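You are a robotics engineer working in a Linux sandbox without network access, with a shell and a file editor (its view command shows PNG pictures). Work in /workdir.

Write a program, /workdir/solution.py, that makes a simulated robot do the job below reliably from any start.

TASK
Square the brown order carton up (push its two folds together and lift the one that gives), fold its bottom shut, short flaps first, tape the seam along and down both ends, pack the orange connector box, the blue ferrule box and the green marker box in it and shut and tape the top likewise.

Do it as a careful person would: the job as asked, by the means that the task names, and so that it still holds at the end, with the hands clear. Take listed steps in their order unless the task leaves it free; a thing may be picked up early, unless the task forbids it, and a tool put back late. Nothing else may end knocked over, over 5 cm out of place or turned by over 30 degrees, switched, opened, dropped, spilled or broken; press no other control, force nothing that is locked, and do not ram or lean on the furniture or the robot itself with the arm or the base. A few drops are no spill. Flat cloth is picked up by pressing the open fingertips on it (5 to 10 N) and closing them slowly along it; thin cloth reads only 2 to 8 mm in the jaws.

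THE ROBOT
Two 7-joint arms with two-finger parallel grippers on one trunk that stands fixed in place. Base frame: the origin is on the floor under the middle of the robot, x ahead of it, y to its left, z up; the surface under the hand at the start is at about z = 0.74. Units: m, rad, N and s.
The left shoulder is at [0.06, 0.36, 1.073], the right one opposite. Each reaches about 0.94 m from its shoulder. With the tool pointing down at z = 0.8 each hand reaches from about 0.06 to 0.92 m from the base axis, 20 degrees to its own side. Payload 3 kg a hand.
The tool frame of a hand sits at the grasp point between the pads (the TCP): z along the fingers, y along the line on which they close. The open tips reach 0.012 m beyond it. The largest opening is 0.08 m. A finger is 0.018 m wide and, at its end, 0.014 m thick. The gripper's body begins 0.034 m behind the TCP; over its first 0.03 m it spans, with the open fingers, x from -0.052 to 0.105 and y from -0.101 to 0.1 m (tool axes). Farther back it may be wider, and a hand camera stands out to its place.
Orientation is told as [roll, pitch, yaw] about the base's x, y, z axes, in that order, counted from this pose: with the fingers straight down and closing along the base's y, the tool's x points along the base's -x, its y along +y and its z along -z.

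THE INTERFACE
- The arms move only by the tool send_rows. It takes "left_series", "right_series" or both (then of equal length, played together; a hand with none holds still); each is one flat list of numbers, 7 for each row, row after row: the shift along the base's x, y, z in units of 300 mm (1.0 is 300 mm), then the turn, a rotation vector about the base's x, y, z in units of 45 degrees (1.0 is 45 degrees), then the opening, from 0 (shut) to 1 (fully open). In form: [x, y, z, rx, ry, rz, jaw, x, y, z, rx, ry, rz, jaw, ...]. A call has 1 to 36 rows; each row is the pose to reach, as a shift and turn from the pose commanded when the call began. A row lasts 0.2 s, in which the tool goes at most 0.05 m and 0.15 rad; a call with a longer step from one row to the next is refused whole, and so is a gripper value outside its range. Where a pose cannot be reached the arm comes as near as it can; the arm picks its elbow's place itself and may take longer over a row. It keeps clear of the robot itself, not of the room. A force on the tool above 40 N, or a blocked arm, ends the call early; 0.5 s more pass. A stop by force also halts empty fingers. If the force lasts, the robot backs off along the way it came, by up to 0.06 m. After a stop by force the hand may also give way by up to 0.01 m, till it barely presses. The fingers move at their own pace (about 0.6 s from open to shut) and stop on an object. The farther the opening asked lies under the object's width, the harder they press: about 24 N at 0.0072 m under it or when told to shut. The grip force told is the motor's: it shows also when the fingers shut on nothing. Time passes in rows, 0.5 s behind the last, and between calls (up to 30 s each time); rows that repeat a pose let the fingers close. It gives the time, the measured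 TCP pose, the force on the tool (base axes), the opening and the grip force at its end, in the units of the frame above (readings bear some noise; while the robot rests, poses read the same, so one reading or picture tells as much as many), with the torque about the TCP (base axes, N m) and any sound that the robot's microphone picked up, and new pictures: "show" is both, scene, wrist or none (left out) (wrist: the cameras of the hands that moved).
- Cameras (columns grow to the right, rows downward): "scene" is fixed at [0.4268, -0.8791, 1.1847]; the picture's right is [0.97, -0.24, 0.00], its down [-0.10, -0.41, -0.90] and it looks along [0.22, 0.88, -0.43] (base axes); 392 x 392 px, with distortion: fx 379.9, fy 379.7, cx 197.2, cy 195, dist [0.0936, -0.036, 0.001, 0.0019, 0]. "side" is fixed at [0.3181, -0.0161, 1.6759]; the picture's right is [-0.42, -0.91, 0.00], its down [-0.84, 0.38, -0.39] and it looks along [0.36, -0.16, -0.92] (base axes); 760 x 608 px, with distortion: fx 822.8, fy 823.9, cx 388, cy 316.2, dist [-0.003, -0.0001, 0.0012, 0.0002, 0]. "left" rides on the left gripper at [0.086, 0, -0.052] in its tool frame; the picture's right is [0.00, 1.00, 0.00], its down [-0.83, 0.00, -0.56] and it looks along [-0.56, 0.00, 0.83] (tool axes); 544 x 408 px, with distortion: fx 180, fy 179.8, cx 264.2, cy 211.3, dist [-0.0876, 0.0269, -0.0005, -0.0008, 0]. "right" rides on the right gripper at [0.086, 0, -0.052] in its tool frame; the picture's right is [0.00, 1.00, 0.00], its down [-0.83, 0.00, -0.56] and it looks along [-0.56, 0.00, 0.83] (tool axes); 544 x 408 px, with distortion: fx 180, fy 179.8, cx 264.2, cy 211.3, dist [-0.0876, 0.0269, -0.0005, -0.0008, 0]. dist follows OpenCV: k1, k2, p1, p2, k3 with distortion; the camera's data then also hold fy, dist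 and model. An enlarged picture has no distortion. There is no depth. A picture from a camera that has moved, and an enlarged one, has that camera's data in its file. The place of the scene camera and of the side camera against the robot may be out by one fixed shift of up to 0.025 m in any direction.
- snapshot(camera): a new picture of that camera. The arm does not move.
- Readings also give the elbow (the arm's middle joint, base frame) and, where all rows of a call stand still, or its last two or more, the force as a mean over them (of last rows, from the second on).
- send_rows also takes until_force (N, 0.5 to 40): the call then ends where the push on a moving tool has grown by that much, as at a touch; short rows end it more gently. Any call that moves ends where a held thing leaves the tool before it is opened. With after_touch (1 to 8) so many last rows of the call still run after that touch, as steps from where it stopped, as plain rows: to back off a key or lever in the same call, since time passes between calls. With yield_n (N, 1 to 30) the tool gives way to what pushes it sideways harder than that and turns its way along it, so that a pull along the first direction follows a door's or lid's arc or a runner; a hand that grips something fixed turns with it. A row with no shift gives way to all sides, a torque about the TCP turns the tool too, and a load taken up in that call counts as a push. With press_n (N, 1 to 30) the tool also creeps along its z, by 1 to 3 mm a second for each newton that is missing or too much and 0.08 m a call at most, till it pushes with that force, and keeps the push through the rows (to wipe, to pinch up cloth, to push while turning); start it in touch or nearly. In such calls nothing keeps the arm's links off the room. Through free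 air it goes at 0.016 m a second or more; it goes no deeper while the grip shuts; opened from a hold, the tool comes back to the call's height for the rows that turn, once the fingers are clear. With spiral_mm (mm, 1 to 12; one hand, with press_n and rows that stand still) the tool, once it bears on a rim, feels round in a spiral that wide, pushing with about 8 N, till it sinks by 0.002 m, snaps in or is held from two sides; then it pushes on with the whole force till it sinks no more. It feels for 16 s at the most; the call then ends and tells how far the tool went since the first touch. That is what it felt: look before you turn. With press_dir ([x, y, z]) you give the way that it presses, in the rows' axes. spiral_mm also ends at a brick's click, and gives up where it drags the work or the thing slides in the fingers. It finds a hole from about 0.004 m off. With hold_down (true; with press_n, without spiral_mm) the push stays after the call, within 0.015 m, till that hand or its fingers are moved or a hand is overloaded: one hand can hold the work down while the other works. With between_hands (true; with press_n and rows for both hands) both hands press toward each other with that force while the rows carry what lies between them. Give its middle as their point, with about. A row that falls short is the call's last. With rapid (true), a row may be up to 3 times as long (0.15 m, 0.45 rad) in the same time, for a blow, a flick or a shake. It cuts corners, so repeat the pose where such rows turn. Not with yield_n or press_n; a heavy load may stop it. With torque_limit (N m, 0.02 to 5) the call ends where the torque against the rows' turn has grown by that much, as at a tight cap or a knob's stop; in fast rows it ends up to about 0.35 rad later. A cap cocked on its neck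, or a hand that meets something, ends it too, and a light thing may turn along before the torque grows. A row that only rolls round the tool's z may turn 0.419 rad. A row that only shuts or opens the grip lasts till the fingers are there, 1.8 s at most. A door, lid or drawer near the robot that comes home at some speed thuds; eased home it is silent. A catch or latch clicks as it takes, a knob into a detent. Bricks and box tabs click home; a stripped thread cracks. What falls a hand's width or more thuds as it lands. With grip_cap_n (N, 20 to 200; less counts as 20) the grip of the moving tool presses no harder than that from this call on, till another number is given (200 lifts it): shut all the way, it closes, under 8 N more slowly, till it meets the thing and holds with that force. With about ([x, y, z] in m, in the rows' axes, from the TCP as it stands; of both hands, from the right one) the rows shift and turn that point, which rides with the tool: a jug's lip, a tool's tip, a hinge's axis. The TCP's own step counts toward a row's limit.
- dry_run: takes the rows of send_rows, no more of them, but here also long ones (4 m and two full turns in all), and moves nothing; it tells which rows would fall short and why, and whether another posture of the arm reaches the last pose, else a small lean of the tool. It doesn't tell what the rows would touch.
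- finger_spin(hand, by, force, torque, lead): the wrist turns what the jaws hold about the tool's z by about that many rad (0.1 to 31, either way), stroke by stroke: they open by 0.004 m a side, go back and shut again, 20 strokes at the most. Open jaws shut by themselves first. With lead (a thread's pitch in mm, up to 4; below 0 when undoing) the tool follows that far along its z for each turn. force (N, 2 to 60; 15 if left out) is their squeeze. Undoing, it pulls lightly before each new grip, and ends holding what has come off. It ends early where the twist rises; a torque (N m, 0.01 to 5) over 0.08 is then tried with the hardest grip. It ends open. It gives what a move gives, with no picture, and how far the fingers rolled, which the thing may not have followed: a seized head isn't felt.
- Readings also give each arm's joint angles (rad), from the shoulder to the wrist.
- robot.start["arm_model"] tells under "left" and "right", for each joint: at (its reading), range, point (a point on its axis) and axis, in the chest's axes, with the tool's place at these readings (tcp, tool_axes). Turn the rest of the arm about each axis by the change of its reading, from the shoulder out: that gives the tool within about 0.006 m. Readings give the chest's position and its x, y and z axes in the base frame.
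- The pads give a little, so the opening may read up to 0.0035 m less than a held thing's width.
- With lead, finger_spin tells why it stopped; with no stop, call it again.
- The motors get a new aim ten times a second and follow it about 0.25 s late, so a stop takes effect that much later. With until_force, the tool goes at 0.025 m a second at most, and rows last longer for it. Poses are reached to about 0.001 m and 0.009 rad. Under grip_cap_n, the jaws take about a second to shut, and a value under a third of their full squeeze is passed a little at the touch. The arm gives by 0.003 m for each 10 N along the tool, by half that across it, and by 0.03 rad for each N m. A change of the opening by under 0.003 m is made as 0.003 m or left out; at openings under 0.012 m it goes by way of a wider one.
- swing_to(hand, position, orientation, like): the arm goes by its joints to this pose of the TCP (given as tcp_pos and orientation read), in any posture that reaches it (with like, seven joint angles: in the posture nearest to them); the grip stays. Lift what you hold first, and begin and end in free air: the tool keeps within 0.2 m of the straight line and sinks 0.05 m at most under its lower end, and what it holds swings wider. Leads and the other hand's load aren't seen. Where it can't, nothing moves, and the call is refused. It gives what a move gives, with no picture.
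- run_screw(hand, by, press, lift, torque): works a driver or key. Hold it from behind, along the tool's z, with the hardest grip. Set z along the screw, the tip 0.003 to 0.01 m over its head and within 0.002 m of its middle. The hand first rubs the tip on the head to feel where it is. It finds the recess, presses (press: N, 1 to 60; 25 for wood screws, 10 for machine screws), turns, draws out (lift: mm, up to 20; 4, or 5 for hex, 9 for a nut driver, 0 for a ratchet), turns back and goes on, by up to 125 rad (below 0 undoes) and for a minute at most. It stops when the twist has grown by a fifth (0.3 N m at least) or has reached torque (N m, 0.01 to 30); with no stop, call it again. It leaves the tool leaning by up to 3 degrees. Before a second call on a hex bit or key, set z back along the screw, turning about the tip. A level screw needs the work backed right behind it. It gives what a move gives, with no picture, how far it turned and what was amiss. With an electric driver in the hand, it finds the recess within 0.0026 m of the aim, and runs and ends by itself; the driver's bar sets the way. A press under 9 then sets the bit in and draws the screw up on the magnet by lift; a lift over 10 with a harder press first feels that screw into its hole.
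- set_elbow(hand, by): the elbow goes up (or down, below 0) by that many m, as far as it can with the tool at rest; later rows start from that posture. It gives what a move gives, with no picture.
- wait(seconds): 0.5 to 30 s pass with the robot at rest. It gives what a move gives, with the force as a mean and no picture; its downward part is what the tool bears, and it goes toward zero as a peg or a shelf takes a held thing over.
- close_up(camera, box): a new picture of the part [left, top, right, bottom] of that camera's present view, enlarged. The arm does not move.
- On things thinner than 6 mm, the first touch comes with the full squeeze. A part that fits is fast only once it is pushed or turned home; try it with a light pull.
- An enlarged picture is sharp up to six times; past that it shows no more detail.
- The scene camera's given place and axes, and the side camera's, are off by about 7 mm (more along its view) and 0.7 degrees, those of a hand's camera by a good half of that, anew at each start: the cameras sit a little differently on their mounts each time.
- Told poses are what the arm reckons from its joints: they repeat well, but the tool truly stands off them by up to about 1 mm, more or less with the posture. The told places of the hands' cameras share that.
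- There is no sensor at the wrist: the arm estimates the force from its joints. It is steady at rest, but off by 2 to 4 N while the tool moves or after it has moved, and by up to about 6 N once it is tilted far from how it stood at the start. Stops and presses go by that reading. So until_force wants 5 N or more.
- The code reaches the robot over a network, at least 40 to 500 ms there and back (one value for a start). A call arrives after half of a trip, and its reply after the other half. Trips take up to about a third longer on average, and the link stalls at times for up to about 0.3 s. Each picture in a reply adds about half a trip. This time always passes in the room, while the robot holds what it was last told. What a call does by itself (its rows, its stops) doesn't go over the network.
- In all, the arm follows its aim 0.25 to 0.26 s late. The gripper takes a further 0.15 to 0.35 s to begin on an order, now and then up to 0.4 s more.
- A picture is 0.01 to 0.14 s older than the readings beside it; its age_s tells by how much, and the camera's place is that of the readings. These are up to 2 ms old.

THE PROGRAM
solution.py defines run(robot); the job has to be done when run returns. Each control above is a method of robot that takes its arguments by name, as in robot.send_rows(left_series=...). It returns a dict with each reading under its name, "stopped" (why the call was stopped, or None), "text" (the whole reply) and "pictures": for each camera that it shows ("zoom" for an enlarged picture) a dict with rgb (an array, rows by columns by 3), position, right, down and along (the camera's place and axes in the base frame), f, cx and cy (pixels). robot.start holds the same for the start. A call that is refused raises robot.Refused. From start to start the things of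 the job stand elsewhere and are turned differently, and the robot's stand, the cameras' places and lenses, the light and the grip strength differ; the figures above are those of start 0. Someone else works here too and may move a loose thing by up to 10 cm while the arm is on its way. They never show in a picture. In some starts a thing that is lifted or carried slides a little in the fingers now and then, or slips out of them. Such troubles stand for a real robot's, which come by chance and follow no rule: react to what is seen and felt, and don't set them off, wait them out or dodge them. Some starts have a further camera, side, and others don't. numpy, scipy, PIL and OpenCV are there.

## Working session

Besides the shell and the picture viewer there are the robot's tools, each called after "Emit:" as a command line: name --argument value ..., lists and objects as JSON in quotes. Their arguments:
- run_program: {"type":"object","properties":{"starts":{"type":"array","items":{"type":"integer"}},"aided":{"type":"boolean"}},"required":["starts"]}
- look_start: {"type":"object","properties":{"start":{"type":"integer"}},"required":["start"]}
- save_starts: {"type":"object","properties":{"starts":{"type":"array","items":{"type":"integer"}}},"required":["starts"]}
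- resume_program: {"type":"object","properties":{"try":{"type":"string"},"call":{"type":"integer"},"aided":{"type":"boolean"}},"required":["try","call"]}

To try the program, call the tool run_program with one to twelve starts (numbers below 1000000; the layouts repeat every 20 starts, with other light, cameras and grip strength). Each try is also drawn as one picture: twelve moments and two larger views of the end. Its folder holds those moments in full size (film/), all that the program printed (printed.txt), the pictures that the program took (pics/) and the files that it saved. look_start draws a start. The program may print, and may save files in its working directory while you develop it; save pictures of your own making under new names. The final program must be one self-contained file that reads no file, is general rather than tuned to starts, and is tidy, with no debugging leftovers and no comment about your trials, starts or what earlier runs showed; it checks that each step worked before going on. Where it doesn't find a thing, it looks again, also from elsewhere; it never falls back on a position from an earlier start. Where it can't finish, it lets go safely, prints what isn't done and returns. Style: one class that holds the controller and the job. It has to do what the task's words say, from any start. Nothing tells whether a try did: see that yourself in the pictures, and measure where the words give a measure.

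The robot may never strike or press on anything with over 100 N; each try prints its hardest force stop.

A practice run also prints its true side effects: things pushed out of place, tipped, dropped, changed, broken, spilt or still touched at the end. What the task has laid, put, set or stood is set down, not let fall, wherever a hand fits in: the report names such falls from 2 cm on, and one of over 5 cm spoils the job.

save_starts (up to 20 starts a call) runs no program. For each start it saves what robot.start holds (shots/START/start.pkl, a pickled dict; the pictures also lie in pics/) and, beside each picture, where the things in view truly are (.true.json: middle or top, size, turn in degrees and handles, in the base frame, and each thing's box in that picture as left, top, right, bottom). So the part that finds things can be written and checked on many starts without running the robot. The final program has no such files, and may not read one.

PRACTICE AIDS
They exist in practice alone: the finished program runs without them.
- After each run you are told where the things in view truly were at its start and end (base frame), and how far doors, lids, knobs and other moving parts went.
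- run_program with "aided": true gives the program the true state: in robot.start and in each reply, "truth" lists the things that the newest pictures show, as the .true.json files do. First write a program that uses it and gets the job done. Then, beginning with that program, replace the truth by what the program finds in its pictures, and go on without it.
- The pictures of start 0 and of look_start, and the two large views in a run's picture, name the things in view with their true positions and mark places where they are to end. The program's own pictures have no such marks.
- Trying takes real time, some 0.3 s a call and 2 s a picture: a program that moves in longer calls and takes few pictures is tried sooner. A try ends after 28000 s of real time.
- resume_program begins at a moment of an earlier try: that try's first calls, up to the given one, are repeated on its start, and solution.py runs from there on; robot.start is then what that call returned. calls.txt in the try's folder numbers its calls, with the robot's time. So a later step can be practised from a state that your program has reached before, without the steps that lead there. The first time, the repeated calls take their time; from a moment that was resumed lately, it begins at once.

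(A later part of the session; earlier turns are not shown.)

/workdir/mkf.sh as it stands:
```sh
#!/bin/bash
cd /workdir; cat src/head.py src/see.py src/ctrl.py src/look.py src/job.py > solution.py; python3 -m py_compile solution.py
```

View /workdir/runs/096_start196/film.png

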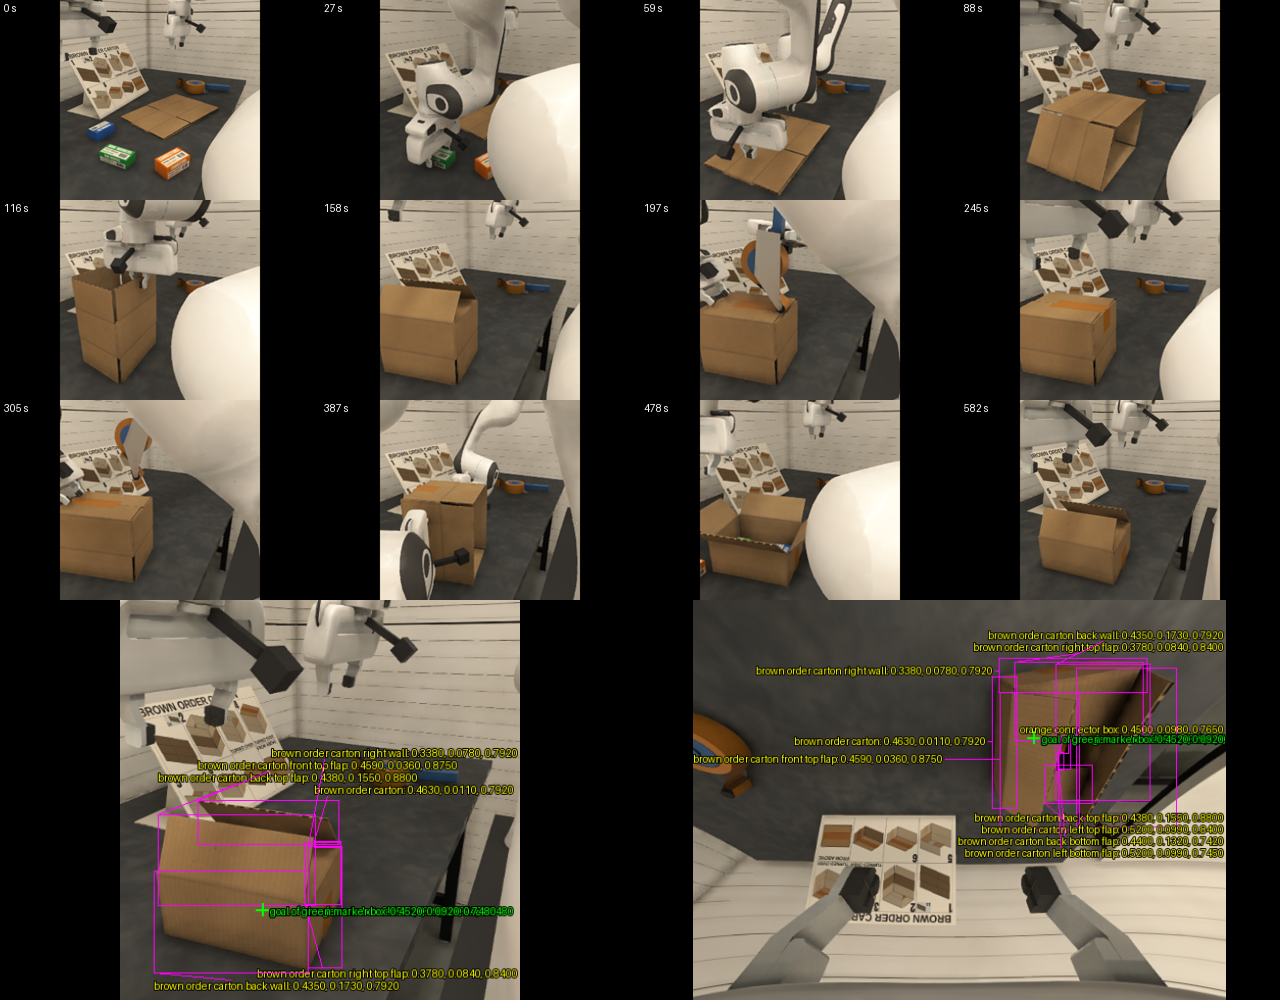

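```bash
cd /workdir && ./mkf.sh && wc solution.py && python3 -m pyflakes solution.py 2>&1 | head; grep -n "open(\|truth\|log(" solution.py | head; rm -rf src_097; cp -r src src_097; cp solution.py src_097/solution_clean.py; ls runs | sed 's/.*start//' | sort -n | uniq | tr '\n' ' '
```

```text
 1217  8018 66984 solution.py
python3.13: No module named pyflakes
208:    red, green, blue = np.log(rgb[:int(picture['cy'] + cut * picture['f'])] + 8).astype(np.float32).transpose(2, 0, 1)
0 1 3 4 5 6 9 10 11 12 13 14 15 16 17 18 19 32 38 52 100 101 102 103 104 105 106 107 108 109 110 111 112 113 114 115 116 117 118 119 120 121 122 123 124 125 126 127 128 129 130 131 132 133 134 135 136 137 138 139 140 141 142 143 149 150 151 160 161 162 163 164 165 166 167 168 169 170 171 172 173 174 175 176 177 178 179 180 181 182 183 184 185 186 187 188 189 190 191 192 193 194 195 196 197 198 199 200 201 202 203 204 205 209 210 
```

Emit:
run_program --starts '[206,207,208,211,212,213,214,215,216,217,218,219]'

```text
start 206: the program ran to its end; ended at 742 s after 281 calls; force stops 0; side effects: none; picture: runs/097_start206/film.png
truly, at the start (base frame, m): brown order carton middle [0.505, -0.016, 0.742], turned -87.0 degrees; orange connector box middle [0.522, 0.329, 0.76], turned -110.0 degrees; brown order carton inside top [0.461, -0.019, 0.823], turned -87.0 degrees; blue ferrule box middle [0.697, 0.145, 0.758], turned -54.0 degrees; green marker box middle [0.494, 0.196, 0.756], turned -126.0 degrees; brown order carton back top flap middle [0.604, -0.171, 0.751], turned to 0.0 degrees (shut 90.0, open 0.0); brown order carton back wall middle [0.513, -0.176, 0.751], turned to 178.0 degrees (shut 90.0, open 0.0); brown order carton front top flap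 middle [0.596, -0.012, 0.742], turned to 0.0 degrees (shut 90.0, open 0.0); brown order carton left top flap middle [0.591, 0.018, 0.748], turned to 0.0 degrees (shut 90.0, open 0.0); brown order carton right wall middle [0.515, -0.206, 0.745], turned to 2.0 degrees (shut 90.0, open 0.0); brown order carton left wall middle [0.504, 0.014, 0.748], turned to 2.0 degrees (shut 90.0, open 0.0); brown order carton back bottom flap middle [0.422, -0.181, 0.751], turned to 0.0 degrees (shut 90.0, open 0.0); brown order carton right bottom flap middle [0.427, -0.211, 0.745], turned to -0.0 degrees (shut 90.0, open 0.0); brown order carton front bottom flap middle [0.414, -0.021, 0.742], turned to 0.0 degrees (shut 90.0, open 0.0); brown order carton left bottom flap middle [0.416, 0.009, 0.748], turned to 0.0 degrees (shut 90.0, open 0.0); blue tape gun middle [0.585, -0.375, 0.769], turned 28.0 degrees
truly, at the end (base frame, m): brown order carton middle [0.48, 0.199, 0.792], turned 15.0 degrees; orange connector box middle [0.504, 0.117, 0.763], turned 105.0 degrees; brown order carton inside top [0.501, 0.12, 0.748], turned 15.0 degrees; blue ferrule box middle [0.573, 0.136, 0.765], turned 105.0 degrees; green marker box middle [0.434, 0.099, 0.763], turned 105.0 degrees; brown order carton left top flap middle [0.435, 0.104, 0.839], turned to 89.8 degrees (shut 90.0, open 0.0); brown order carton front top flap middle [0.49, 0.159, 0.843], turned to 90.1 degrees (shut 90.0, open 0.0); brown order carton back top flap middle [0.517, 0.082, 0.843], turned to 90.1 degrees (shut 90.0, open 0.0); brown order carton left wall middle [0.396, 0.092, 0.792], turned to 87.6 degrees (shut 90.0, open 0.0); brown order carton back wall middle [0.528, 0.042, 0.792], turned to 92.4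 degrees (shut 90.0, open 0.0); brown order carton left bottom flap middle [0.435, 0.104, 0.745], turned to 89.7 degrees (shut 90.0, open 0.0); brown order carton front bottom flap middle [0.49, 0.159, 0.742], turned to 90.0 degrees (shut 90.0, open 0.0); brown order carton back bottom flap middle [0.517, 0.082, 0.742], turned to 90.0 degrees (shut 90.0, open 0.0)
truly, parts that move: brown order carton back top flap turns from 90 (shut) to 0 (open) degrees: 0 at the start, -44.2 to 90.3 on the way, 90.1 at the end; brown order carton back wall turns from 90 (shut) to 0 (open) degrees: 178 at the start, 90.5 to 178 on the way, 92.4 at the end; brown order carton front top flap turns from 90 (shut) to 0 (open) degrees: 0 at the start, -44.5 to 90.3 on the way, 90.1 at the end; brown order carton left top flap turns from 90 (shut) to 0 (open) degrees: 0 at the start, -43.2 to 103.9 on the way, 89.8 at the end; brown order carton right wall turns from 90 (shut) to 0 (open) degrees: 2 at the start, 2 to 89.5 on the way, 87.6 at the end; brown order carton left wall turns from 90 (shut) to 0 (open) degrees: 2 at the start, 2 to 89.5 on the way, 87.6 at the end; brown order carton back bottom flap turns from 90 (shut) to 0 (open) degrees: 0 at the start, -0.1 to 90.3 on the way, 90 at the end; brown order carton right bottom flap turns from 90 (shut) to 0 (open) degrees: -0 at the start, -0 to 165.2 on the way, 89.7 at the end
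The carton is packed and taped.

start 207: the program ran to its end; ended at 788 s after 292 calls; force stops 0; side effects: none; picture: runs/097_start207/film.png
truly, at the start (base frame, m): brown order carton middle [0.477, -0.124, 0.742], turned -57.0 degrees; orange connector box middle [0.606, 0.073, 0.76], turned -15.0 degrees; brown order carton inside top [0.439, -0.148, 0.823], turned -57.0 degrees; blue ferrule box middle [0.514, 0.267, 0.758], turned 14.0 degrees; green marker box middle [0.65, 0.224, 0.756], turned 77.0 degrees; brown order carton back bottom flap middle [0.485, -0.308, 0.751], turned to 0.0 degrees (shut 90.0, open 0.0); brown order carton back wall middle [0.562, -0.259, 0.751], turned to 178.0 degrees (shut 90.0, open 0.0); brown order carton right bottom flap middle [0.505, -0.331, 0.745], turned to -0.0 degrees (shut 90.0, open 0.0); brown order carton right wall middle [0.579, -0.284, 0.745], turned to 2.0 degrees (shut 90.0, open 0.0); brown order carton front bottom flap middle [0.4, -0.173, 0.742], turned to 0.0 degrees (shut 90.0, open 0.0); brown order carton left bottom flap middle [0.387, -0.145, 0.748], turned to 0.0 degrees (shut 90.0, open 0.0); brown order carton left wall middle [0.46, -0.098, 0.748], turned to 2.0 degrees (shut 90.0, open 0.0); brown order carton back top flap middle [0.64, -0.209, 0.751], turned to 0.0 degrees (shut 90.0, open 0.0); brown order carton right top flap middle [0.652, -0.237, 0.745], turned to -0.0 degrees (shut 90.0, open 0.0); brown order carton front top flap middle [0.554, -0.075, 0.742], turned to 0.0 degrees (shut 90.0, open 0.0); brown order carton left top flap middle [0.534, -0.051, 0.748], turned to 0.0 degrees (shut 90.0, open 0.0)
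truly, at the end (base frame, m): brown order carton middle [0.485, 0.2, 0.792], turned 13.0 degrees; orange connector box middle [0.502, 0.114, 0.765], turned 104.0 degrees; brown order carton inside top [0.503, 0.12, 0.748], turned 13.0 degrees; brown order carton left top flap middle [0.437, 0.106, 0.839], turned to 89.8 degrees (shut 90.0, open 0.0); brown order carton front top flap middle [0.494, 0.16, 0.843], turned to 90.1 degrees (shut 90.0, open 0.0); brown order carton back top flap middle [0.519, 0.082, 0.843], turned to 90.1 degrees (shut 90.0, open 0.0); brown order carton left wall middle [0.397, 0.095, 0.792], turned to 87.6 degrees (shut 90.0, open 0.0); brown order carton back wall middle [0.528, 0.042, 0.792], turned to 92.4 degrees (shut 90.0, open 0.0); brown order carton left bottom flap middle [0.437, 0.106, 0.745], turned to 89.7 degrees (shut 90.0, open 0.0); brown order carton front bottom flap middle [0.494, 0.16, 0.742], turned to 90.0 degrees (shut 90.0, open 0.0); brown order carton back bottom flap middle [0.519, 0.082, 0.742], turned to 90.0 degrees (shut 90.0, open 0.0)
truly, parts that move: brown order carton back bottom flap turns from 90 (shut) to 0 (open) degrees: 0 at the start, -0.4 to 90.3 on the way, 90 at the end; brown order carton back wall turns from 90 (shut) to 0 (open) degrees: 178 at the start, 90.4 to 178 on the way, 92.4 at the end; brown order carton right bottom flap turns from 90 (shut) to 0 (open) degrees: -0 at the start, -0 to 164.6 on the way, 89.7 at the end; brown order carton right wall turns from 90 (shut) to 0 (open) degrees: 2 at the start, 2 to 89.6 on the way, 87.6 at the end; brown order carton front bottom flap turns from 90 (shut) to 0 (open) degrees: 0 at the start, -0.4 to 90.3 on the way, 90 at the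 end; brown order carton left bottom flap turns from 90 (shut) to 0 (open) degrees: 0 at the start, 0 to 165.8 on the way, 89.7 at the end; brown order carton left wall turns from 90 (shut) to 0 (open) degrees: 2 at the start, 2 to 89.6 on the way, 87.6 at the end; brown order carton back top flap turns from 90 (shut) to 0 (open) degrees: 0 at the start, -44.5 to 90.3 on the way, 90.1 at the end
The carton is packed and taped.

start 208: the program ran to its end; ended at 761 s after 317 calls; force stops 1, the hardest at 40 N; side effects: none; picture: runs/097_start208/film.png
truly, at the start (base frame, m): brown order carton middle [0.527, -0.145, 0.742], turned -107.0 degrees; orange connector box middle [0.487, 0.18, 0.76], turned -32.0 degrees; brown order carton inside top [0.485, -0.131, 0.823], turned -107.0 degrees; blue ferrule box middle [0.554, 0.081, 0.758], turned -3.0 degrees; green marker box middle [0.687, 0.091, 0.756], turned -10.0 degrees; brown order carton back top flap middle [0.567, -0.324, 0.751], turned to 0.0 degrees (shut 90.0, open 0.0); brown order carton back wall middle [0.48, -0.297, 0.751], turned to 178.0 degrees (shut 90.0, open 0.0); brown order carton front top flap middle [0.614, -0.172, 0.742], turned to 0.0 degrees (shut 90.0, open 0.0); brown order carton left top flap middle [0.62, -0.142, 0.748], turned to 0.0 degrees (shut 90.0, open 0.0); brown order carton back bottom flap middle [0.392, -0.27, 0.751], turned to 0.0 degrees (shut 90.0, open 0.0); brown order carton left wall middle [0.536, -0.116, 0.748], turned to 2.0 degrees (shut 90.0, open 0.0); blue tape gun middle [0.611, -0.54, 0.769], turned 22.0 degrees; brown order carton right bottom flap middle [0.387, -0.3, 0.745], turned to -0.0 degrees (shut 90.0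, open 0.0); carton leaflet middle [0.875, -0.157, 0.873], turned -87.0 degrees; brown order carton front bottom flap middle [0.44, -0.117, 0.742], turned to 0.0 degrees (shut 90.0, open 0.0); brown order carton left bottom flap middle [0.453, -0.09, 0.748], turned to 0.0 degrees (shut 90.0, open 0.0)
truly, at the end (base frame, m): brown order carton middle [0.482, 0.2, 0.792], turned 15.0 degrees; orange connector box middle [0.506, 0.115, 0.763], turned 105.0 degrees; brown order carton inside top [0.504, 0.121, 0.748], turned 15.0 degrees; blue ferrule box middle [0.572, 0.136, 0.765], turned 106.0 degrees; green marker box middle [0.432, 0.096, 0.763], turned 105.0 degrees; brown order carton left top flap middle [0.438, 0.105, 0.839], turned to 89.8 degrees (shut 90.0, open 0.0); brown order carton front top flap middle [0.493, 0.161, 0.843], turned to 90.1 degrees (shut 90.0, open 0.0); brown order carton back top flap middle [0.521, 0.083, 0.843], turned to 90.1 degrees (shut 90.0, open 0.0); brown order carton left wall middle [0.399, 0.092, 0.792], turned to 87.6 degrees (shut 90.0, open 0.0); brown order carton back wall middle [0.531, 0.044, 0.792], turned to 92.4 degrees (shut 90.0, open 0.0); brown order carton right top flap middle [0.576, 0.139, 0.839], turned to 89.8 degrees (shut 90.0, open 0.0); brown order carton left bottom flap middle [0.438, 0.105, 0.745], turned to 89.7 degrees (shut 90.0, open 0.0); brown order carton front bottom flap middle [0.493, 0.161, 0.742], turned to 90.0 degrees (shut 90.0, open 0.0); brown order carton back bottom flap middle [0.521, 0.083, 0.742], turned to 90.0 degrees (shut 90.0, open 0.0); brown order carton right wall middle [0.615, 0.151, 0.792], turned to 87.6 degrees (shut 90.0, open 0.0)
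truly, parts that move: brown order carton back top flap turns from 90 (shut) to 0 (open) degrees: 0 at the start, -44.6 to 90.3 on the way, 90.1 at the end; brown order carton back wall turns from 90 (shut) to 0 (open) degrees: 178 at the start, 90.3 to 178 on the way, 92.4 at the end; brown order carton front top flap turns from 90 (shut) to 0 (open) degrees: 0 at the start, -44.4 to 90.3 on the way, 90.1 at the end; brown order carton left top flap turns from 90 (shut) to 0 (open) degrees: 0 at the start, -43.4 to 104.2 on the way, 89.8 at the end; brown order carton back bottom flap turns from 90 (shut) to 0 (open) degrees: 0 at the start, -0.1 to 90.3 on the way, 90 at the end; brown order carton left wall turns from 90 (shut) to 0 (open) degrees: 2 at the start, 2 to 89.7 on the way, 87.6 at the end; brown order carton right bottom flap turns from 90 (shut) to 0 (open) degrees: -0 at the start, -0 to 164.4 on the way, 89.7 at the end; brown order carton front bottom flap turns from 90 (shut) to 0 (open) degrees: 0 at the start, -0.3 to 90.3 on the way, 90 at the end
The carton is packed and taped.

start 211: the program ran to its end; ended at 728 s after 284 calls; force stops 0; side effects: none; picture: runs/097_start211/film.png
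truly, at the start (base frame, m): brown order carton middle [0.416, -0.167, 0.742], turned -93.0 degrees; orange connector box middle [0.448, 0.034, 0.76], turned 50.0 degrees; brown order carton inside top [0.371, -0.165, 0.823], turned -93.0 degrees; blue ferrule box middle [0.587, 0.017, 0.758], turned -14.0 degrees; green marker box middle [0.337, 0.065, 0.756], turned -82.0 degrees; brown order carton back wall middle [0.407, -0.327, 0.751], turned to 178.0 degrees (shut 90.0, open 0.0); brown order carton back top flap middle [0.498, -0.332, 0.751], turned to 0.0 degrees (shut 90.0, open 0.0); brown order carton right wall middle [0.406, -0.357, 0.745], turned to 2.0 degrees (shut 90.0, open 0.0); brown order carton right top flap middle [0.493, -0.362, 0.745], turned to -0.0 degrees (shut 90.0, open 0.0); brown order carton back bottom flap middle [0.316, -0.322, 0.751], turned to 0.0 degrees (shut 90.0, open 0.0); brown order carton right bottom flap middle [0.318, -0.353, 0.745], turned to -0.0 degrees (shut 90.0, open 0.0); brown order carton front top flap middle [0.507, -0.172, 0.742], turned to 0.0 degrees (shut 90.0, open 0.0); brown order carton left wall middle [0.417, -0.137, 0.748], turned to 2.0 degrees (shut 90.0, open 0.0); brown order carton left top flap middle [0.504, -0.142, 0.748], turned to 0.0 degrees (shut 90.0, open 0.0); brown order carton front bottom flap middle [0.324, -0.163, 0.742], turned to 0.0 degrees (shut 90.0, open 0.0); brown order carton left bottom flap middle [0.33, -0.133, 0.748], turned to 0.0 degrees (shut 90.0, open 0.0)
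truly, at the end (base frame, m): brown order carton middle [0.482, 0.2, 0.792], turned 15.0 degrees; orange connector box middle [0.503, 0.113, 0.765], turned -74.0 degrees; blue ferrule box middle [0.568, 0.135, 0.765], turned 105.0 degrees; green marker box middle [0.43, 0.095, 0.763], turned 105.0 degrees; brown order carton left top flap middle [0.437, 0.105, 0.839], turned to 89.8 degrees (shut 90.0, open 0.0); brown order carton front top flap middle [0.492, 0.161, 0.843], turned to 90.1 degrees (shut 90.0, open 0.0); brown order carton back top flap middle [0.519, 0.083, 0.843], turned to 90.1 degrees (shut 90.0, open 0.0); brown order carton left wall middle [0.398, 0.093, 0.792], turned to 87.6 degrees (shut 90.0, open 0.0); brown order carton back wall middle [0.53, 0.044, 0.792], turned to 92.4 degrees (shut 90.0, open 0.0); brown order carton left bottom flap middle [0.437, 0.105, 0.745], turned to 89.7 degrees (shut 90.0, open 0.0); brown order carton front bottom flap middle [0.492, 0.161, 0.742], turned to 90.0 degrees (shut 90.0, open 0.0); brown order carton back bottom flap middle [0.519, 0.083, 0.742], turned to 90.0 degrees (shut 90.0, open 0.0)
truly, parts that move: brown order carton back wall turns from 90 (shut) to 0 (open) degrees: 178 at the start, 90.4 to 178 on the way, 92.4 at the end; brown order carton back top flap turns from 90 (shut) to 0 (open) degrees: 0 at the start, -44.7 to 90.3 on the way, 90.1 at the end; brown order carton right wall turns from 90 (shut) to 0 (open) degrees: 2 at the start, 2 to 89.6 on the way, 87.6 at the end; brown order carton right top flap turns from 90 (shut) to 0 (open) degrees: -0 at the start, -42.9 to 101.4 on the way, 89.8 at the end; brown order carton back bottom flap turns from 90 (shut) to 0 (open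) degrees: 0 at the start, -0.6 to 90.3 on the way, 90 at the end; brown order carton right bottom flap turns from 90 (shut) to 0 (open) degrees: -0 at the start, -0 to 164.7 on the way, 89.7 at the end; brown order carton front top flap turns from 90 (shut) to 0 (open) degrees: 0 at the start, -44 to 90.3 on the way, 90.1 at the end; brown order carton left wall turns from 90 (shut) to 0 (open) degrees: 2 at the start, 2 to 89.6 on the way, 87.6 at the end
The carton is packed and taped.

start 212: the program ran to its end; ended at 750 s after 324 calls; force stops 0; side effects: none; picture: runs/097_start212/film.png
truly, at the start (base frame, m): brown order carton middle [0.53, -0.122, 0.742], turned -87.0 degrees; orange connector box middle [0.429, 0.093, 0.76], turned -53.0 degrees; brown order carton inside top [0.485, -0.124, 0.823], turned -87.0 degrees; blue ferrule box middle [0.574, 0.065, 0.758], turned -179.0 degrees; green marker box middle [0.735, 0.05, 0.756], turned -55.0 degrees; brown order carton back wall middle [0.537, -0.282, 0.751], turned to 178.0 degrees (shut 90.0, open 0.0); brown order carton back bottom flap middle [0.446, -0.286, 0.751], turned to 0.0 degrees (shut 90.0, open 0.0); blue tape gun middle [0.562, -0.501, 0.769], turned 18.0 degrees; brown order carton back top flap middle [0.628, -0.278, 0.751], turned to 0.0 degrees (shut 90.0, open 0.0); brown order carton front bottom flap middle [0.439, -0.126, 0.742], turned to 0.0 degrees (shut 90.0, open 0.0); brown order carton front top flap middle [0.621, -0.118, 0.742], turned to 0.0 degrees (shut 90.0, open 0.0); brown order carton left wall middle [0.528, -0.092, 0.748], turned to 2.0 degrees (shut 90.0, open 0.0); brown order carton left bottom flap middle [0.441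, -0.096, 0.748], turned to 0.0 degrees (shut 90.0, open 0.0); brown order carton left top flap middle [0.616, -0.088, 0.748], turned to 0.0 degrees (shut 90.0, open 0.0)
truly, at the end (base frame, m): brown order carton middle [0.48, 0.2, 0.792], turned 14.0 degrees; orange connector box middle [0.502, 0.115, 0.763], turned 105.0 degrees; blue ferrule box middle [0.571, 0.135, 0.765], turned -77.0 degrees; green marker box middle [0.426, 0.099, 0.763], turned 104.0 degrees; brown order carton left top flap middle [0.434, 0.105, 0.839], turned to 89.9 degrees (shut 90.0, open 0.0); brown order carton front top flap middle [0.49, 0.16, 0.843], turned to 90.2 degrees (shut 90.0, open 0.0); brown order carton back top flap middle [0.516, 0.082, 0.843], turned to 90.1 degrees (shut 90.0, open 0.0); brown order carton left wall middle [0.395, 0.094, 0.792], turned to 87.6 degrees (shut 90.0, open 0.0); brown order carton back wall middle [0.526, 0.043, 0.792], turned to 92.4 degrees (shut 90.0, open 0.0); brown order carton right top flap middle [0.573, 0.137, 0.839], turned to 89.9 degrees (shut 90.0, open 0.0); brown order carton left bottom flap middle [0.434, 0.105, 0.745], turned to 89.7 degrees (shut 90.0, open 0.0); brown order carton front bottom flap middle [0.49, 0.16, 0.742], turned to 90.0 degrees (shut 90.0, open 0.0); brown order carton back bottom flap middle [0.516, 0.082, 0.742], turned to 90.0 degrees (shut 90.0, open 0.0); brown order carton right wall middle [0.612, 0.148, 0.792], turned to 87.6 degrees (shut 90.0, open 0.0)
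truly, parts that move: brown order carton back wall turns from 90 (shut) to 0 (open) degrees: 178 at the start, 89.9 to 178 on the way, 92.4 at the end; brown order carton back bottom flap turns from 90 (shut) to 0 (open) degrees: 0 at the start, -0.7 to 90.4 on the way, 90 at the end; brown order carton back top flap turns from 90 (shut) to 0 (open) degrees: 0 at the start, -44.8 to 90.3 on the way, 90.1 at the end; brown order carton front bottom flap turns from 90 (shut) to 0 (open) degrees: 0 at the start, -0.8 to 90.4 on the way, 90 at the end; brown order carton front top flap turns from 90 (shut) to 0 (open) degrees: 0 at the start, -44.4 to 90.3 on the way, 90.2 at the end; brown order carton left wall turns from 90 (shut) to 0 (open) degrees: 2 at the start, 2 to 90.1 on the way, 87.6 at the end; brown order carton left bottom flap turns from 90 (shut) to 0 (open) degrees: 0 at the start, 0 to 167.4 on the way, 89.7 at the end; brown order carton left top flap turns from 90 (shut) to 0 (open) degrees: 0 at the start, -45.1 to 103.3 on the way, 89.9 at the end
The carton is packed and taped.

start 213: the program ran to its end; ended at 786 s after 281 calls; force stops 0; side effects: none; picture: runs/097_start213/film.png
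truly, at the start (base frame, m): brown order carton middle [0.485, -0.055, 0.742], turned -119.0 degrees; orange connector box middle [0.301, 0.18, 0.76], turned -148.0 degrees; brown order carton inside top [0.446, -0.034, 0.823], turned -119.0 degrees; blue ferrule box middle [0.347, 0.306, 0.758], turned -150.0 degrees; green marker box middle [0.533, 0.243, 0.756], turned -112.0 degrees; brown order carton front top flap middle [0.565, -0.1, 0.742], turned to 0.0 degrees (shut 90.0, open 0.0); brown order carton left top flap middle [0.576, -0.072, 0.748], turned to 0.0 degrees (shut 90.0, open 0.0); brown order carton back top flap middle [0.487, -0.24, 0.751], turned to 0.0 degrees (shut 90.0, open 0.0); brown order carton left wall middle [0.5, -0.029, 0.748], turned to 2.0 degrees (shut 90.0, open 0.0); brown order carton back wall middle [0.407, -0.195, 0.751], turned to 178.0 degrees (shut 90.0, open 0.0); brown order carton left bottom flap middle [0.423, 0.013, 0.748], turned to 0.0 degrees (shut 90.0, open 0.0); brown order carton front bottom flap middle [0.405, -0.011, 0.742], turned to 0.0 degrees (shut 90.0, open 0.0); brown order carton back bottom flap middle [0.327, -0.151, 0.751], turned to 0.0 degrees (shut 90.0, open 0.0); brown order carton right bottom flap middle [0.316, -0.179, 0.745], turned to -0.0 degrees (shut 90.0, open 0.0); carton leaflet middle [0.823, -0.071, 0.873], turned -95.0 degrees; blue tape gun middle [0.499, -0.414, 0.769], turned 7.0 degrees
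truly, at the end (base frame, m): brown order carton middle [0.483, 0.201, 0.792], turned 14.0 degrees; orange connector box middle [0.503, 0.116, 0.765], turned -75.0 degrees; brown order carton inside top [0.504, 0.122, 0.748], turned 14.0 degrees; blue ferrule box middle [0.568, 0.135, 0.765], turned -73.0 degrees; green marker box middle [0.43, 0.097, 0.763], turned 105.0 degrees; brown order carton left top flap middle [0.438, 0.106, 0.839], turned to 89.8 degrees (shut 90.0, open 0.0); brown order carton front top flap middle [0.493, 0.162, 0.843], turned to 90.1 degrees (shut 90.0, open 0.0); brown order carton back top flap middle [0.52, 0.084, 0.843], turned to 90.1 degrees (shut 90.0, open 0.0); brown order carton left wall middle [0.399, 0.094, 0.792], turned to 87.6 degrees (shut 90.0, open 0.0); brown order carton back wall middle [0.53, 0.044, 0.792], turned to 92.4 degrees (shut 90.0, open 0.0); brown order carton right top flap middle [0.576, 0.139, 0.839], turned to 89.8 degrees (shut 90.0, open 0.0); brown order carton left bottom flap middle [0.438, 0.106, 0.745], turned to 89.7 degrees (shut 90.0, open 0.0); brown order carton front bottom flap middle [0.493, 0.162, 0.742], turned to 90.0 degrees (shut 90.0, open 0.0); brown order carton back bottom flap middle [0.52, 0.084, 0.742], turned to 90.0 degrees (shut 90.0, open 0.0); brown order carton right wall middle [0.615, 0.15, 0.792], turned to 87.6 degrees (shut 90.0, open 0.0)
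truly, parts that move: brown order carton front top flap turns from 90 (shut) to 0 (open) degrees: 0 at the start, -44.2 to 90.3 on the way, 90.1 at the end; brown order carton left top flap turns from 90 (shut) to 0 (open) degrees: 0 at the start, -43.6 to 103.2 on the way, 89.8 at the end; brown order carton back top flap turns from 90 (shut) to 0 (open) degrees: 0 at the start, -44 to 90.3 on the way, 90.1 at the end; brown order carton left wall turns from 90 (shut) to 0 (open) degrees: 2 at the start, 2 to 90.2 on the way, 87.6 at the end; brown order carton back wall turns from 90 (shut) to 0 (open) degrees: 178 at the start, 89.8 to 178 on the way, 92.4 at the end; brown order carton left bottom flap turns from 90 (shut) to 0 (open) degrees: 0 at the start, 0 to 165.6 on the way, 89.7 at the end; brown order carton front bottom flap turns from 90 (shut) to 0 (open) degrees: 0 at the start, -0.1 to 90.3 on the way, 90 at the end; brown order carton back bottom flap turns from 90 (shut) to 0 (open) degrees: 0 at the start, 0 to 90.3 on the way, 90 at the end
The carton is packed and taped.

start 214: the program ran to its end; ended at 793 s after 293 calls; force stops 1, the hardest at 40 N; side effects: none; picture: runs/097_start214/film.png
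truly, at the start (base frame, m): brown order carton middle [0.567, -0.196, 0.742], turned -134.0 degrees; orange connector box middle [0.608, 0.02, 0.76], turned -108.0 degrees; brown order carton inside top [0.535, -0.165, 0.823], turned -134.0 degrees; blue ferrule box middle [0.426, 0.015, 0.758], turned 54.0 degrees; green marker box middle [0.624, 0.167, 0.756], turned -179.0 degrees; brown order carton back top flap middle [0.522, -0.375, 0.751], turned to 0.0 degrees (shut 90.0, open 0.0); brown order carton back wall middle [0.456, -0.311, 0.751], turned to 178.0 degrees (shut 90.0, open 0.0); brown order carton front top flap middle [0.633, -0.26, 0.742], turned to 0.0 degrees (shut 90.0, open 0.0); brown order carton left top flap middle [0.651, -0.235, 0.748], turned to 0.0 degrees (shut 90.0, open 0.0); brown order carton left wall middle [0.588, -0.175, 0.748], turned to 2.0 degrees (shut 90.0, open 0.0); brown order carton back bottom flap middle [0.39, -0.248, 0.751], turned to 0.0 degrees (shut 90.0, open 0.0); blue tape gun middle [0.576, -0.559, 0.769], turned -12.0 degrees; brown order carton right bottom flap middle [0.372, -0.272, 0.745], turned to -0.0 degrees (shut 90.0, open 0.0); brown order carton front bottom flap middle [0.501, -0.133, 0.742], turned to 0.0 degrees (shut 90.0, open 0.0); brown order carton left bottom flap middle [0.525, -0.114, 0.748], turned to 0.0 degrees (shut 90.0, open 0.0); carton leaflet middle [0.858, -0.22, 0.873], turned -90.0 degrees
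truly, at the end (base frame, m): brown order carton middle [0.484, 0.2, 0.792], turned 14.0 degrees; orange connector box middle [0.509, 0.092, 0.765], turned 111.0 degrees; brown order carton inside top [0.503, 0.121, 0.748], turned 14.0 degrees; blue ferrule box middle [0.564, 0.102, 0.765], turned -72.0 degrees; green marker box middle [0.435, 0.096, 0.763], turned -74.0 degrees; brown order carton left top flap middle [0.437, 0.106, 0.839], turned to 89.8 degrees (shut 90.0, open 0.0); brown order carton front top flap middle [0.493, 0.161, 0.843], turned to 90.1 degrees (shut 90.0, open 0.0); brown order carton back top flap middle [0.519, 0.083, 0.843], turned to 90.1 degrees (shut 90.0, open 0.0); brown order carton left wall middle [0.397, 0.095, 0.792], turned to 87.6 degrees (shut 90.0, open 0.0); brown order carton back wall middle [0.529, 0.043, 0.792], turned to 92.4 degrees (shut 90.0, open 0.0); brown order carton right top flap middle [0.576, 0.137, 0.839], turned to 89.8 degrees (shut 90.0, open 0.0); brown order carton left bottom flap middle [0.437, 0.106, 0.745], turned to 89.7 degrees (shut 90.0, open 0.0); brown order carton front bottom flap middle [0.493, 0.161, 0.742], turned to 90.0 degrees (shut 90.0, open 0.0); brown order carton back bottom flap middle [0.519, 0.083, 0.742], turned to 90.0 degrees (shut 90.0, open 0.0); brown order carton right wall middle [0.615, 0.148, 0.792], turned to 87.6 degrees (shut 90.0, open 0.0)
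truly, parts that move: brown order carton back top flap turns from 90 (shut) to 0 (open) degrees: 0 at the start, -72.3 to 90.3 on the way, 90.1 at the end; brown order carton back wall turns from 90 (shut) to 0 (open) degrees: 178 at the start, 90.5 to 178 on the way, 92.4 at the end; brown order carton front top flap turns from 90 (shut) to 0 (open) degrees: 0 at the start, -46.2 to 90.3 on the way, 90.1 at the end; brown order carton left top flap turns from 90 (shut) to 0 (open) degrees: 0 at the start, -42.6 to 116.9 on the way, 89.8 at the end; brown order carton left wall turns from 90 (shut) to 0 (open) degrees: 2 at the start, 2 to 89.5 on the way, 87.6 at the end; brown order carton back bottom flap turns from 90 (shut) to 0 (open) degrees: 0 at the start, -0.2 to 90.3 on the way, 90 at the end; brown order carton right bottom flap turns from 90 (shut) to 0 (open) degrees: -0 at the start, -0 to 165 on the way, 89.7 at the end; brown order carton front bottom flap turns from 90 (shut) to 0 (open) degrees: 0 at the start, -0.3 to 90.3 on the way, 90 at the end
The carton is packed and taped.

start 215: the program ran to its end; ended at 721 s after 282 calls; force stops 0; side effects: none; picture: runs/097_start215/film.png
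truly, at the start (base frame, m): brown order carton middle [0.52, -0.05, 0.742], turned -90.0 degrees; orange connector box middle [0.411, 0.201, 0.76], turned 65.0 degrees; brown order carton inside top [0.475, -0.05, 0.823], turned -90.0 degrees; blue ferrule box middle [0.586, 0.218, 0.758], turned 89.0 degrees; green marker box middle [0.705, 0.113, 0.756], turned 21.0 degrees; brown order carton back top flap middle [0.611, -0.21, 0.751], turned to 0.0 degrees (shut 90.0, open 0.0); brown order carton back wall middle [0.52, -0.21, 0.751], turned to 178.0 degrees (shut 90.0, open 0.0); brown order carton front top flap middle [0.611, -0.05, 0.742], turned to 0.0 degrees (shut 90.0, open 0.0); brown order carton left top flap middle [0.607, -0.02, 0.748], turned to 0.0 degrees (shut 90.0, open 0.0); brown order carton back bottom flap middle [0.429, -0.21, 0.751], turned to 0.0 degrees (shut 90.0, open 0.0); carton leaflet middle [0.899, -0.13, 0.873], turned -90.0 degrees; brown order carton left wall middle [0.52, -0.02, 0.748], turned to 2.0 degrees (shut 90.0, open 0.0); brown order carton front bottom flap middle [0.429, -0.05, 0.742], turned to 0.0 degrees (shut 90.0, open 0.0); blue tape gun middle [0.524, -0.466, 0.769], turned 10.0 degrees; brown order carton left bottom flap middle [0.433, -0.02, 0.748], turned to 0.0 degrees (shut 90.0, open 0.0)
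truly, at the end (base frame, m): brown order carton middle [0.485, 0.2, 0.792], turned 13.0 degrees; orange connector box middle [0.505, 0.116, 0.763], turned -78.0 degrees; brown order carton inside top [0.503, 0.121, 0.748], turned 13.0 degrees; blue ferrule box middle [0.572, 0.133, 0.765], turned -77.0 degrees; green marker box middle [0.428, 0.1, 0.763], turned -77.0 degrees; brown order carton left top flap middle [0.436, 0.107, 0.839], turned to 89.8 degrees (shut 90.0, open 0.0); brown order carton front top flap middle [0.494, 0.161, 0.843], turned to 90.1 degrees (shut 90.0, open 0.0); brown order carton back top flap middle [0.518, 0.082, 0.843], turned to 90.1 degrees (shut 90.0, open 0.0); brown order carton left wall middle [0.397, 0.096, 0.792], turned to 87.6 degrees (shut 90.0, open 0.0); brown order carton back wall middle [0.527, 0.042, 0.792], turned to 92.4 degrees (shut 90.0, open 0.0); brown order carton right top flap middle [0.576, 0.136, 0.839], turned to 89.8 degrees (shut 90.0, open 0.0); brown order carton left bottom flap middle [0.436, 0.107, 0.745], turned to 89.7 degrees (shut 90.0, open 0.0); brown order carton front bottom flap middle [0.494, 0.161, 0.742], turned to 90.0 degrees (shut 90.0, open 0.0); brown order carton back bottom flap middle [0.518, 0.082, 0.742], turned to 90.0 degrees (shut 90.0, open 0.0); brown order carton right wall middle [0.615, 0.146, 0.792], turned to 87.6 degrees (shut 90.0, open 0.0)
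truly, parts that move: brown order carton back top flap turns from 90 (shut) to 0 (open) degrees: 0 at the start, -44.1 to 90.3 on the way, 90.1 at the end; brown order carton back wall turns from 90 (shut) to 0 (open) degrees: 178 at the start, 89.6 to 178 on the way, 92.4 at the end; brown order carton front top flap turns from 90 (shut) to 0 (open) degrees: 0 at the start, -44.2 to 90.3 on the way, 90.1 at the end; brown order carton left top flap turns from 90 (shut) to 0 (open) degrees: 0 at the start, -42.8 to 103.7 on the way, 89.8 at the end; brown order carton back bottom flap turns from 90 (shut) to 0 (open) degrees: 0 at the start, -0.3 to 90.3 on the way, 90 at the end; brown order carton left wall turns from 90 (shut) to 0 (open) degrees: 2 at the start, 2 to 90.4 on the way, 87.6 at the end; brown order carton front bottom flap turns from 90 (shut) to 0 (open) degrees: 0 at the start, -0.3 to 90.3 on the way, 90 at the end; brown order carton left bottom flap turns from 90 (shut) to 0 (open) degrees: 0 at the start, 0 to 166.8 on the way, 89.7 at the end
The carton is packed and taped.

start 216: the program ran to its end; ended at 735 s after 294 calls; force stops 1, the hardest at 40 N; side effects: none; picture: runs/097_start216/film.png
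truly, at the start (base frame, m): brown order carton middle [0.484, -0.185, 0.742], turned -108.0 degrees; orange connector box middle [0.308, 0.077, 0.76], turned -113.0 degrees; brown order carton inside top [0.442, -0.172, 0.823], turned -108.0 degrees; blue ferrule box middle [0.615, 0.023, 0.758], turned 81.0 degrees; green marker box middle [0.472, 0.118, 0.756], turned 179.0 degrees; brown order carton back top flap middle [0.523, -0.366, 0.751], turned to 0.0 degrees (shut 90.0, open 0.0); brown order carton back wall middle [0.436, -0.338, 0.751], turned to 178.0 degrees (shut 90.0, open 0.0); carton leaflet middle [0.799, -0.28, 0.873], turned -90.0 degrees; brown order carton front top flap middle [0.571, -0.213, 0.742], turned to 0.0 degrees (shut 90.0, open 0.0); brown order carton left top flap middle [0.577, -0.183, 0.748], turned to 0.0 degrees (shut 90.0, open 0.0); brown order carton back bottom flap middle [0.349, -0.31, 0.751], turned to 0.0 degrees (shut 90.0, open 0.0); brown order carton right bottom flap middle [0.343, -0.34, 0.745], turned to -0.0 degrees (shut 90.0, open 0.0); blue tape gun middle [0.424, -0.616, 0.769], turned 10.0 degrees; brown order carton left wall middle [0.494, -0.157, 0.748], turned to 2.0 degrees (shut 90.0, open 0.0); brown order carton left bottom flap middle [0.41, -0.13, 0.748], turned to 0.0 degrees (shut 90.0, open 0.0); brown order carton front bottom flap middle [0.397, -0.158, 0.742], turned to 0.0 degrees (shut 90.0, open 0.0)
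truly, at the end (base frame, m): brown order carton middle [0.481, 0.199, 0.792], turned 14.0 degrees; orange connector box middle [0.501, 0.115, 0.765], turned 104.0 degrees; brown order carton inside top [0.5, 0.12, 0.748], turned 14.0 degrees; blue ferrule box middle [0.566, 0.131, 0.765], turned -79.0 degrees; green marker box middle [0.433, 0.099, 0.763], turned -77.0 degrees; brown order carton left top flap middle [0.434, 0.105, 0.839], turned to 89.9 degrees (shut 90.0, open 0.0); brown order carton front top flap middle [0.491, 0.16, 0.843], turned to 90.1 degrees (shut 90.0, open 0.0); brown order carton back top flap middle [0.517, 0.082, 0.843], turned to 90.1 degrees (shut 90.0, open 0.0); brown order carton left wall middle [0.395, 0.094, 0.792], turned to 87.6 degrees (shut 90.0, open 0.0); brown order carton back wall middle [0.526, 0.042, 0.792], turned to 92.4 degrees (shut 90.0, open 0.0); brown order carton right top flap middle [0.573, 0.136, 0.839], turned to 89.9 degrees (shut 90.0, open 0.0); brown order carton left bottom flap middle [0.434, 0.105, 0.745], turned to 89.7 degrees (shut 90.0, open 0.0); brown order carton front bottom flap middle [0.491, 0.16, 0.742], turned to 90.0 degrees (shut 90.0, open 0.0); brown order carton back bottom flap middle [0.517, 0.082, 0.742], turned to 90.0 degrees (shut 90.0, open 0.0); brown order carton right wall middle [0.612, 0.147, 0.792], turned to 87.6 degrees (shut 90.0, open 0.0)
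truly, parts that move: brown order carton back top flap turns from 90 (shut) to 0 (open) degrees: 0 at the start, -44.2 to 90.3 on the way, 90.1 at the end; brown order carton back wall turns from 90 (shut) to 0 (open) degrees: 178 at the start, 89.9 to 178 on the way, 92.4 at the end; brown order carton front top flap turns from 90 (shut) to 0 (open) degrees: 0 at the start, -44.8 to 90.3 on the way, 90.1 at the end; brown order carton left top flap turns from 90 (shut) to 0 (open) degrees: 0 at the start, -42.9 to 104 on the way, 89.9 at the end; brown order carton back bottom flap turns from 90 (shut) to 0 (open) degrees: 0 at the start, -0.2 to 90.3 on the way, 90 at the end; brown order carton right bottom flap turns from 90 (shut) to 0 (open) degrees: -0 at the start, -0 to 163.1 on the way, 89.7 at the end; brown order carton left wall turns from 90 (shut) to 0 (open) degrees: 2 at the start, 2 to 90.1 on the way, 87.6 at the end; brown order carton left bottom flap turns from 90 (shut) to 0 (open) degrees: 0 at the start, 0 to 168.5 on the way, 89.7 at the end
The carton is packed and taped.

start 217: the program ran to its end; ended at 941 s after 340 calls; force stops 0; side effects: none; picture: runs/097_start217/film.png
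truly, at the start (base frame, m): brown order carton middle [0.394, -0.118, 0.742], turned -100.0 degrees; orange connector box middle [0.446, 0.136, 0.76], turned -171.0 degrees; brown order carton inside top [0.351, -0.11, 0.823], turned -100.0 degrees; blue ferrule box middle [0.326, 0.223, 0.758], turned 141.0 degrees; green marker box middle [0.649, 0.158, 0.756], turned 18.0 degrees; brown order carton back top flap middle [0.456, -0.292, 0.751], turned to 0.0 degrees (shut 90.0, open 0.0); brown order carton right top flap middle [0.446, -0.321, 0.745], turned to -0.0 degrees (shut 90.0, open 0.0); brown order carton back wall middle [0.366, -0.275, 0.751], turned to 178.0 degrees (shut 90.0, open 0.0); brown order carton front top flap middle [0.484, -0.134, 0.742], turned to 0.0 degrees (shut 90.0, open 0.0); brown order carton right wall middle [0.36, -0.305, 0.745], turned to 2.0 degrees (shut 90.0, open 0.0); brown order carton left top flap middle [0.486, -0.104, 0.748], turned to 0.0 degrees (shut 90.0, open 0.0); carton leaflet middle [0.723, -0.205, 0.873], turned -90.0 degrees; brown order carton left wall middle [0.4, -0.088, 0.748], turned to 2.0 degrees (shut 90.0, open 0.0); brown order carton back bottom flap middle [0.276, -0.259, 0.751], turned to 0.0 degrees (shut 90.0, open 0.0); brown order carton right bottom flap middle [0.274, -0.289, 0.745], turned to -0.0 degrees (shut 90.0, open 0.0); blue tape gun middle [0.454, -0.494, 0.769], turned -1.0 degrees
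truly, at the end (base frame, m): brown order carton middle [0.483, 0.206, 0.792], turned 8.0 degrees; orange connector box middle [0.496, 0.119, 0.764], turned -81.0 degrees; brown order carton inside top [0.494, 0.125, 0.748], turned 8.0 degrees; blue ferrule box middle [0.566, 0.132, 0.765], turned -82.0 degrees; green marker box middle [0.421, 0.108, 0.763], turned -81.0 degrees; brown order carton front top flap middle [0.488, 0.166, 0.843], turned to 90.1 degrees (shut 90.0, open 0.0); brown order carton left top flap middle [0.427, 0.117, 0.839], turned to 89.8 degrees (shut 90.0, open 0.0); brown order carton back top flap middle [0.507, 0.086, 0.843], turned to 90.1 degrees (shut 90.0, open 0.0); brown order carton left wall middle [0.387, 0.11, 0.792], turned to 87.6 degrees (shut 90.0, open 0.0); brown order carton back wall middle [0.512, 0.045, 0.792], turned to 92.4 degrees (shut 90.0, open 0.0); brown order carton right top flap middle [0.568, 0.134, 0.839], turned to 89.8 degrees (shut 90.0, open 0.0); brown order carton left bottom flap middle [0.427, 0.117, 0.745], turned to 89.7 degrees (shut 90.0, open 0.0); brown order carton front bottom flap middle [0.488, 0.166, 0.742], turned to 90.0 degrees (shut 90.0, open 0.0); brown order carton back bottom flap middle [0.507, 0.086, 0.742], turned to 90.0 degrees (shut 90.0, open 0.0); brown order carton right wall middle [0.608, 0.142, 0.792], turned to 87.6 degrees (shut 90.0, open 0.0); brown order carton right bottom flap middle [0.568, 0.135, 0.745], turned to 89.7 degrees (shut 90.0, open 0.0)
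truly, parts that move: brown order carton back top flap turns from 90 (shut) to 0 (open) degrees: 0 at the start, -44.8 to 90.3 on the way, 90.1 at the end; brown order carton right top flap turns from 90 (shut) to 0 (open) degrees: -0 at the start, -42.6 to 102 on the way, 89.8 at the end; brown order carton back wall turns from 90 (shut) to 0 (open) degrees: 178 at the start, 90 to 178 on the way, 92.4 at the end; brown order carton front top flap turns from 90 (shut) to 0 (open) degrees: 0 at the start, -44.3 to 90.3 on the way, 90.1 at the end; brown order carton right wall turns from 90 (shut) to 0 (open) degrees: 2 at the start, 2 to 90 on the way, 87.6 at the end; brown order carton left top flap turns from 90 (shut) to 0 (open) degrees: 0 at the start, -43.2 to 105 on the way, 89.8 at the end; brown order carton left wall turns from 90 (shut) to 0 (open) degrees: 2 at the start, 2 to 90 on the way, 87.6 at the end; brown order carton back bottom flap turns from 90 (shut) to 0 (open) degrees: 0 at the start, -0.5 to 90.3 on the way, 90 at the end
The carton is packed and taped.

start 218: the program ran to its end; ended at 759 s after 292 calls; force stops 0; side effects: none; picture: runs/097_start218/film.png
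truly, at the start (base frame, m): brown order carton middle [0.549, -0.192, 0.742], turned -91.0 degrees; orange connector box middle [0.49, 0.146, 0.76], turned 115.0 degrees; brown order carton inside top [0.504, -0.191, 0.823], turned -91.0 degrees; blue ferrule box middle [0.344, 0.098, 0.758], turned -116.0 degrees; green marker box middle [0.592, 0.098, 0.756], turned -107.0 degrees; brown order carton back wall middle [0.545, -0.352, 0.751], turned to 178.0 degrees (shut 90.0, open 0.0); brown order carton back bottom flap middle [0.454, -0.35, 0.751], turned to 0.0 degrees (shut 90.0, open 0.0); brown order carton front bottom flap middle [0.458, -0.19, 0.742], turned to 0.0 degrees (shut 90.0, open 0.0); brown order carton left wall middle [0.55, -0.162, 0.748], turned to 2.0 degrees (shut 90.0, open 0.0); brown order carton left bottom flap middle [0.462, -0.16, 0.748], turned to 0.0 degrees (shut 90.0, open 0.0); brown order carton back top flap middle [0.637, -0.354, 0.751], turned to 0.0 degrees (shut 90.0, open 0.0); brown order carton front top flap middle [0.64, -0.194, 0.742], turned to 0.0 degrees (shut 90.0, open 0.0); brown order carton left top flap middle [0.637, -0.164, 0.748], turned to 0.0 degrees (shut 90.0, open 0.0); carton leaflet middle [0.851, -0.245, 0.873], turned -109.0 degrees; blue tape gun middle [0.535, -0.607, 0.769], turned 18.0 degrees
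truly, at the end (base frame, m): brown order carton middle [0.48, 0.2, 0.792], turned 13.0 degrees; orange connector box middle [0.504, 0.115, 0.763], turned -76.0 degrees; brown order carton inside top [0.499, 0.12, 0.748], turned 13.0 degrees; blue ferrule box middle [0.572, 0.132, 0.765], turned 104.0 degrees; green marker box middle [0.429, 0.097, 0.763], turned 104.0 degrees; brown order carton left top flap middle [0.433, 0.106, 0.839], turned to 89.8 degrees (shut 90.0, open 0.0); brown order carton front top flap middle [0.49, 0.16, 0.843], turned to 90.1 degrees (shut 90.0, open 0.0); brown order carton back top flap middle [0.515, 0.081, 0.843], turned to 90.1 degrees (shut 90.0, open 0.0); brown order carton left wall middle [0.394, 0.095, 0.792], turned to 87.7 degrees (shut 90.0, open 0.0); brown order carton back wall middle [0.524, 0.042, 0.792], turned to 92.3 degrees (shut 90.0, open 0.0); brown order carton right top flap middle [0.572, 0.136, 0.839], turned to 89.8 degrees (shut 90.0, open 0.0); brown order carton left bottom flap middle [0.433, 0.106, 0.745], turned to 89.7 degrees (shut 90.0, open 0.0); brown order carton front bottom flap middle [0.49, 0.16, 0.742], turned to 90.0 degrees (shut 90.0, open 0.0); brown order carton back bottom flap middle [0.515, 0.081, 0.742], turned to 90.0 degrees (shut 90.0, open 0.0); brown order carton right wall middle [0.611, 0.147, 0.792], turned to 87.7 degrees (shut 90.0, open 0.0)
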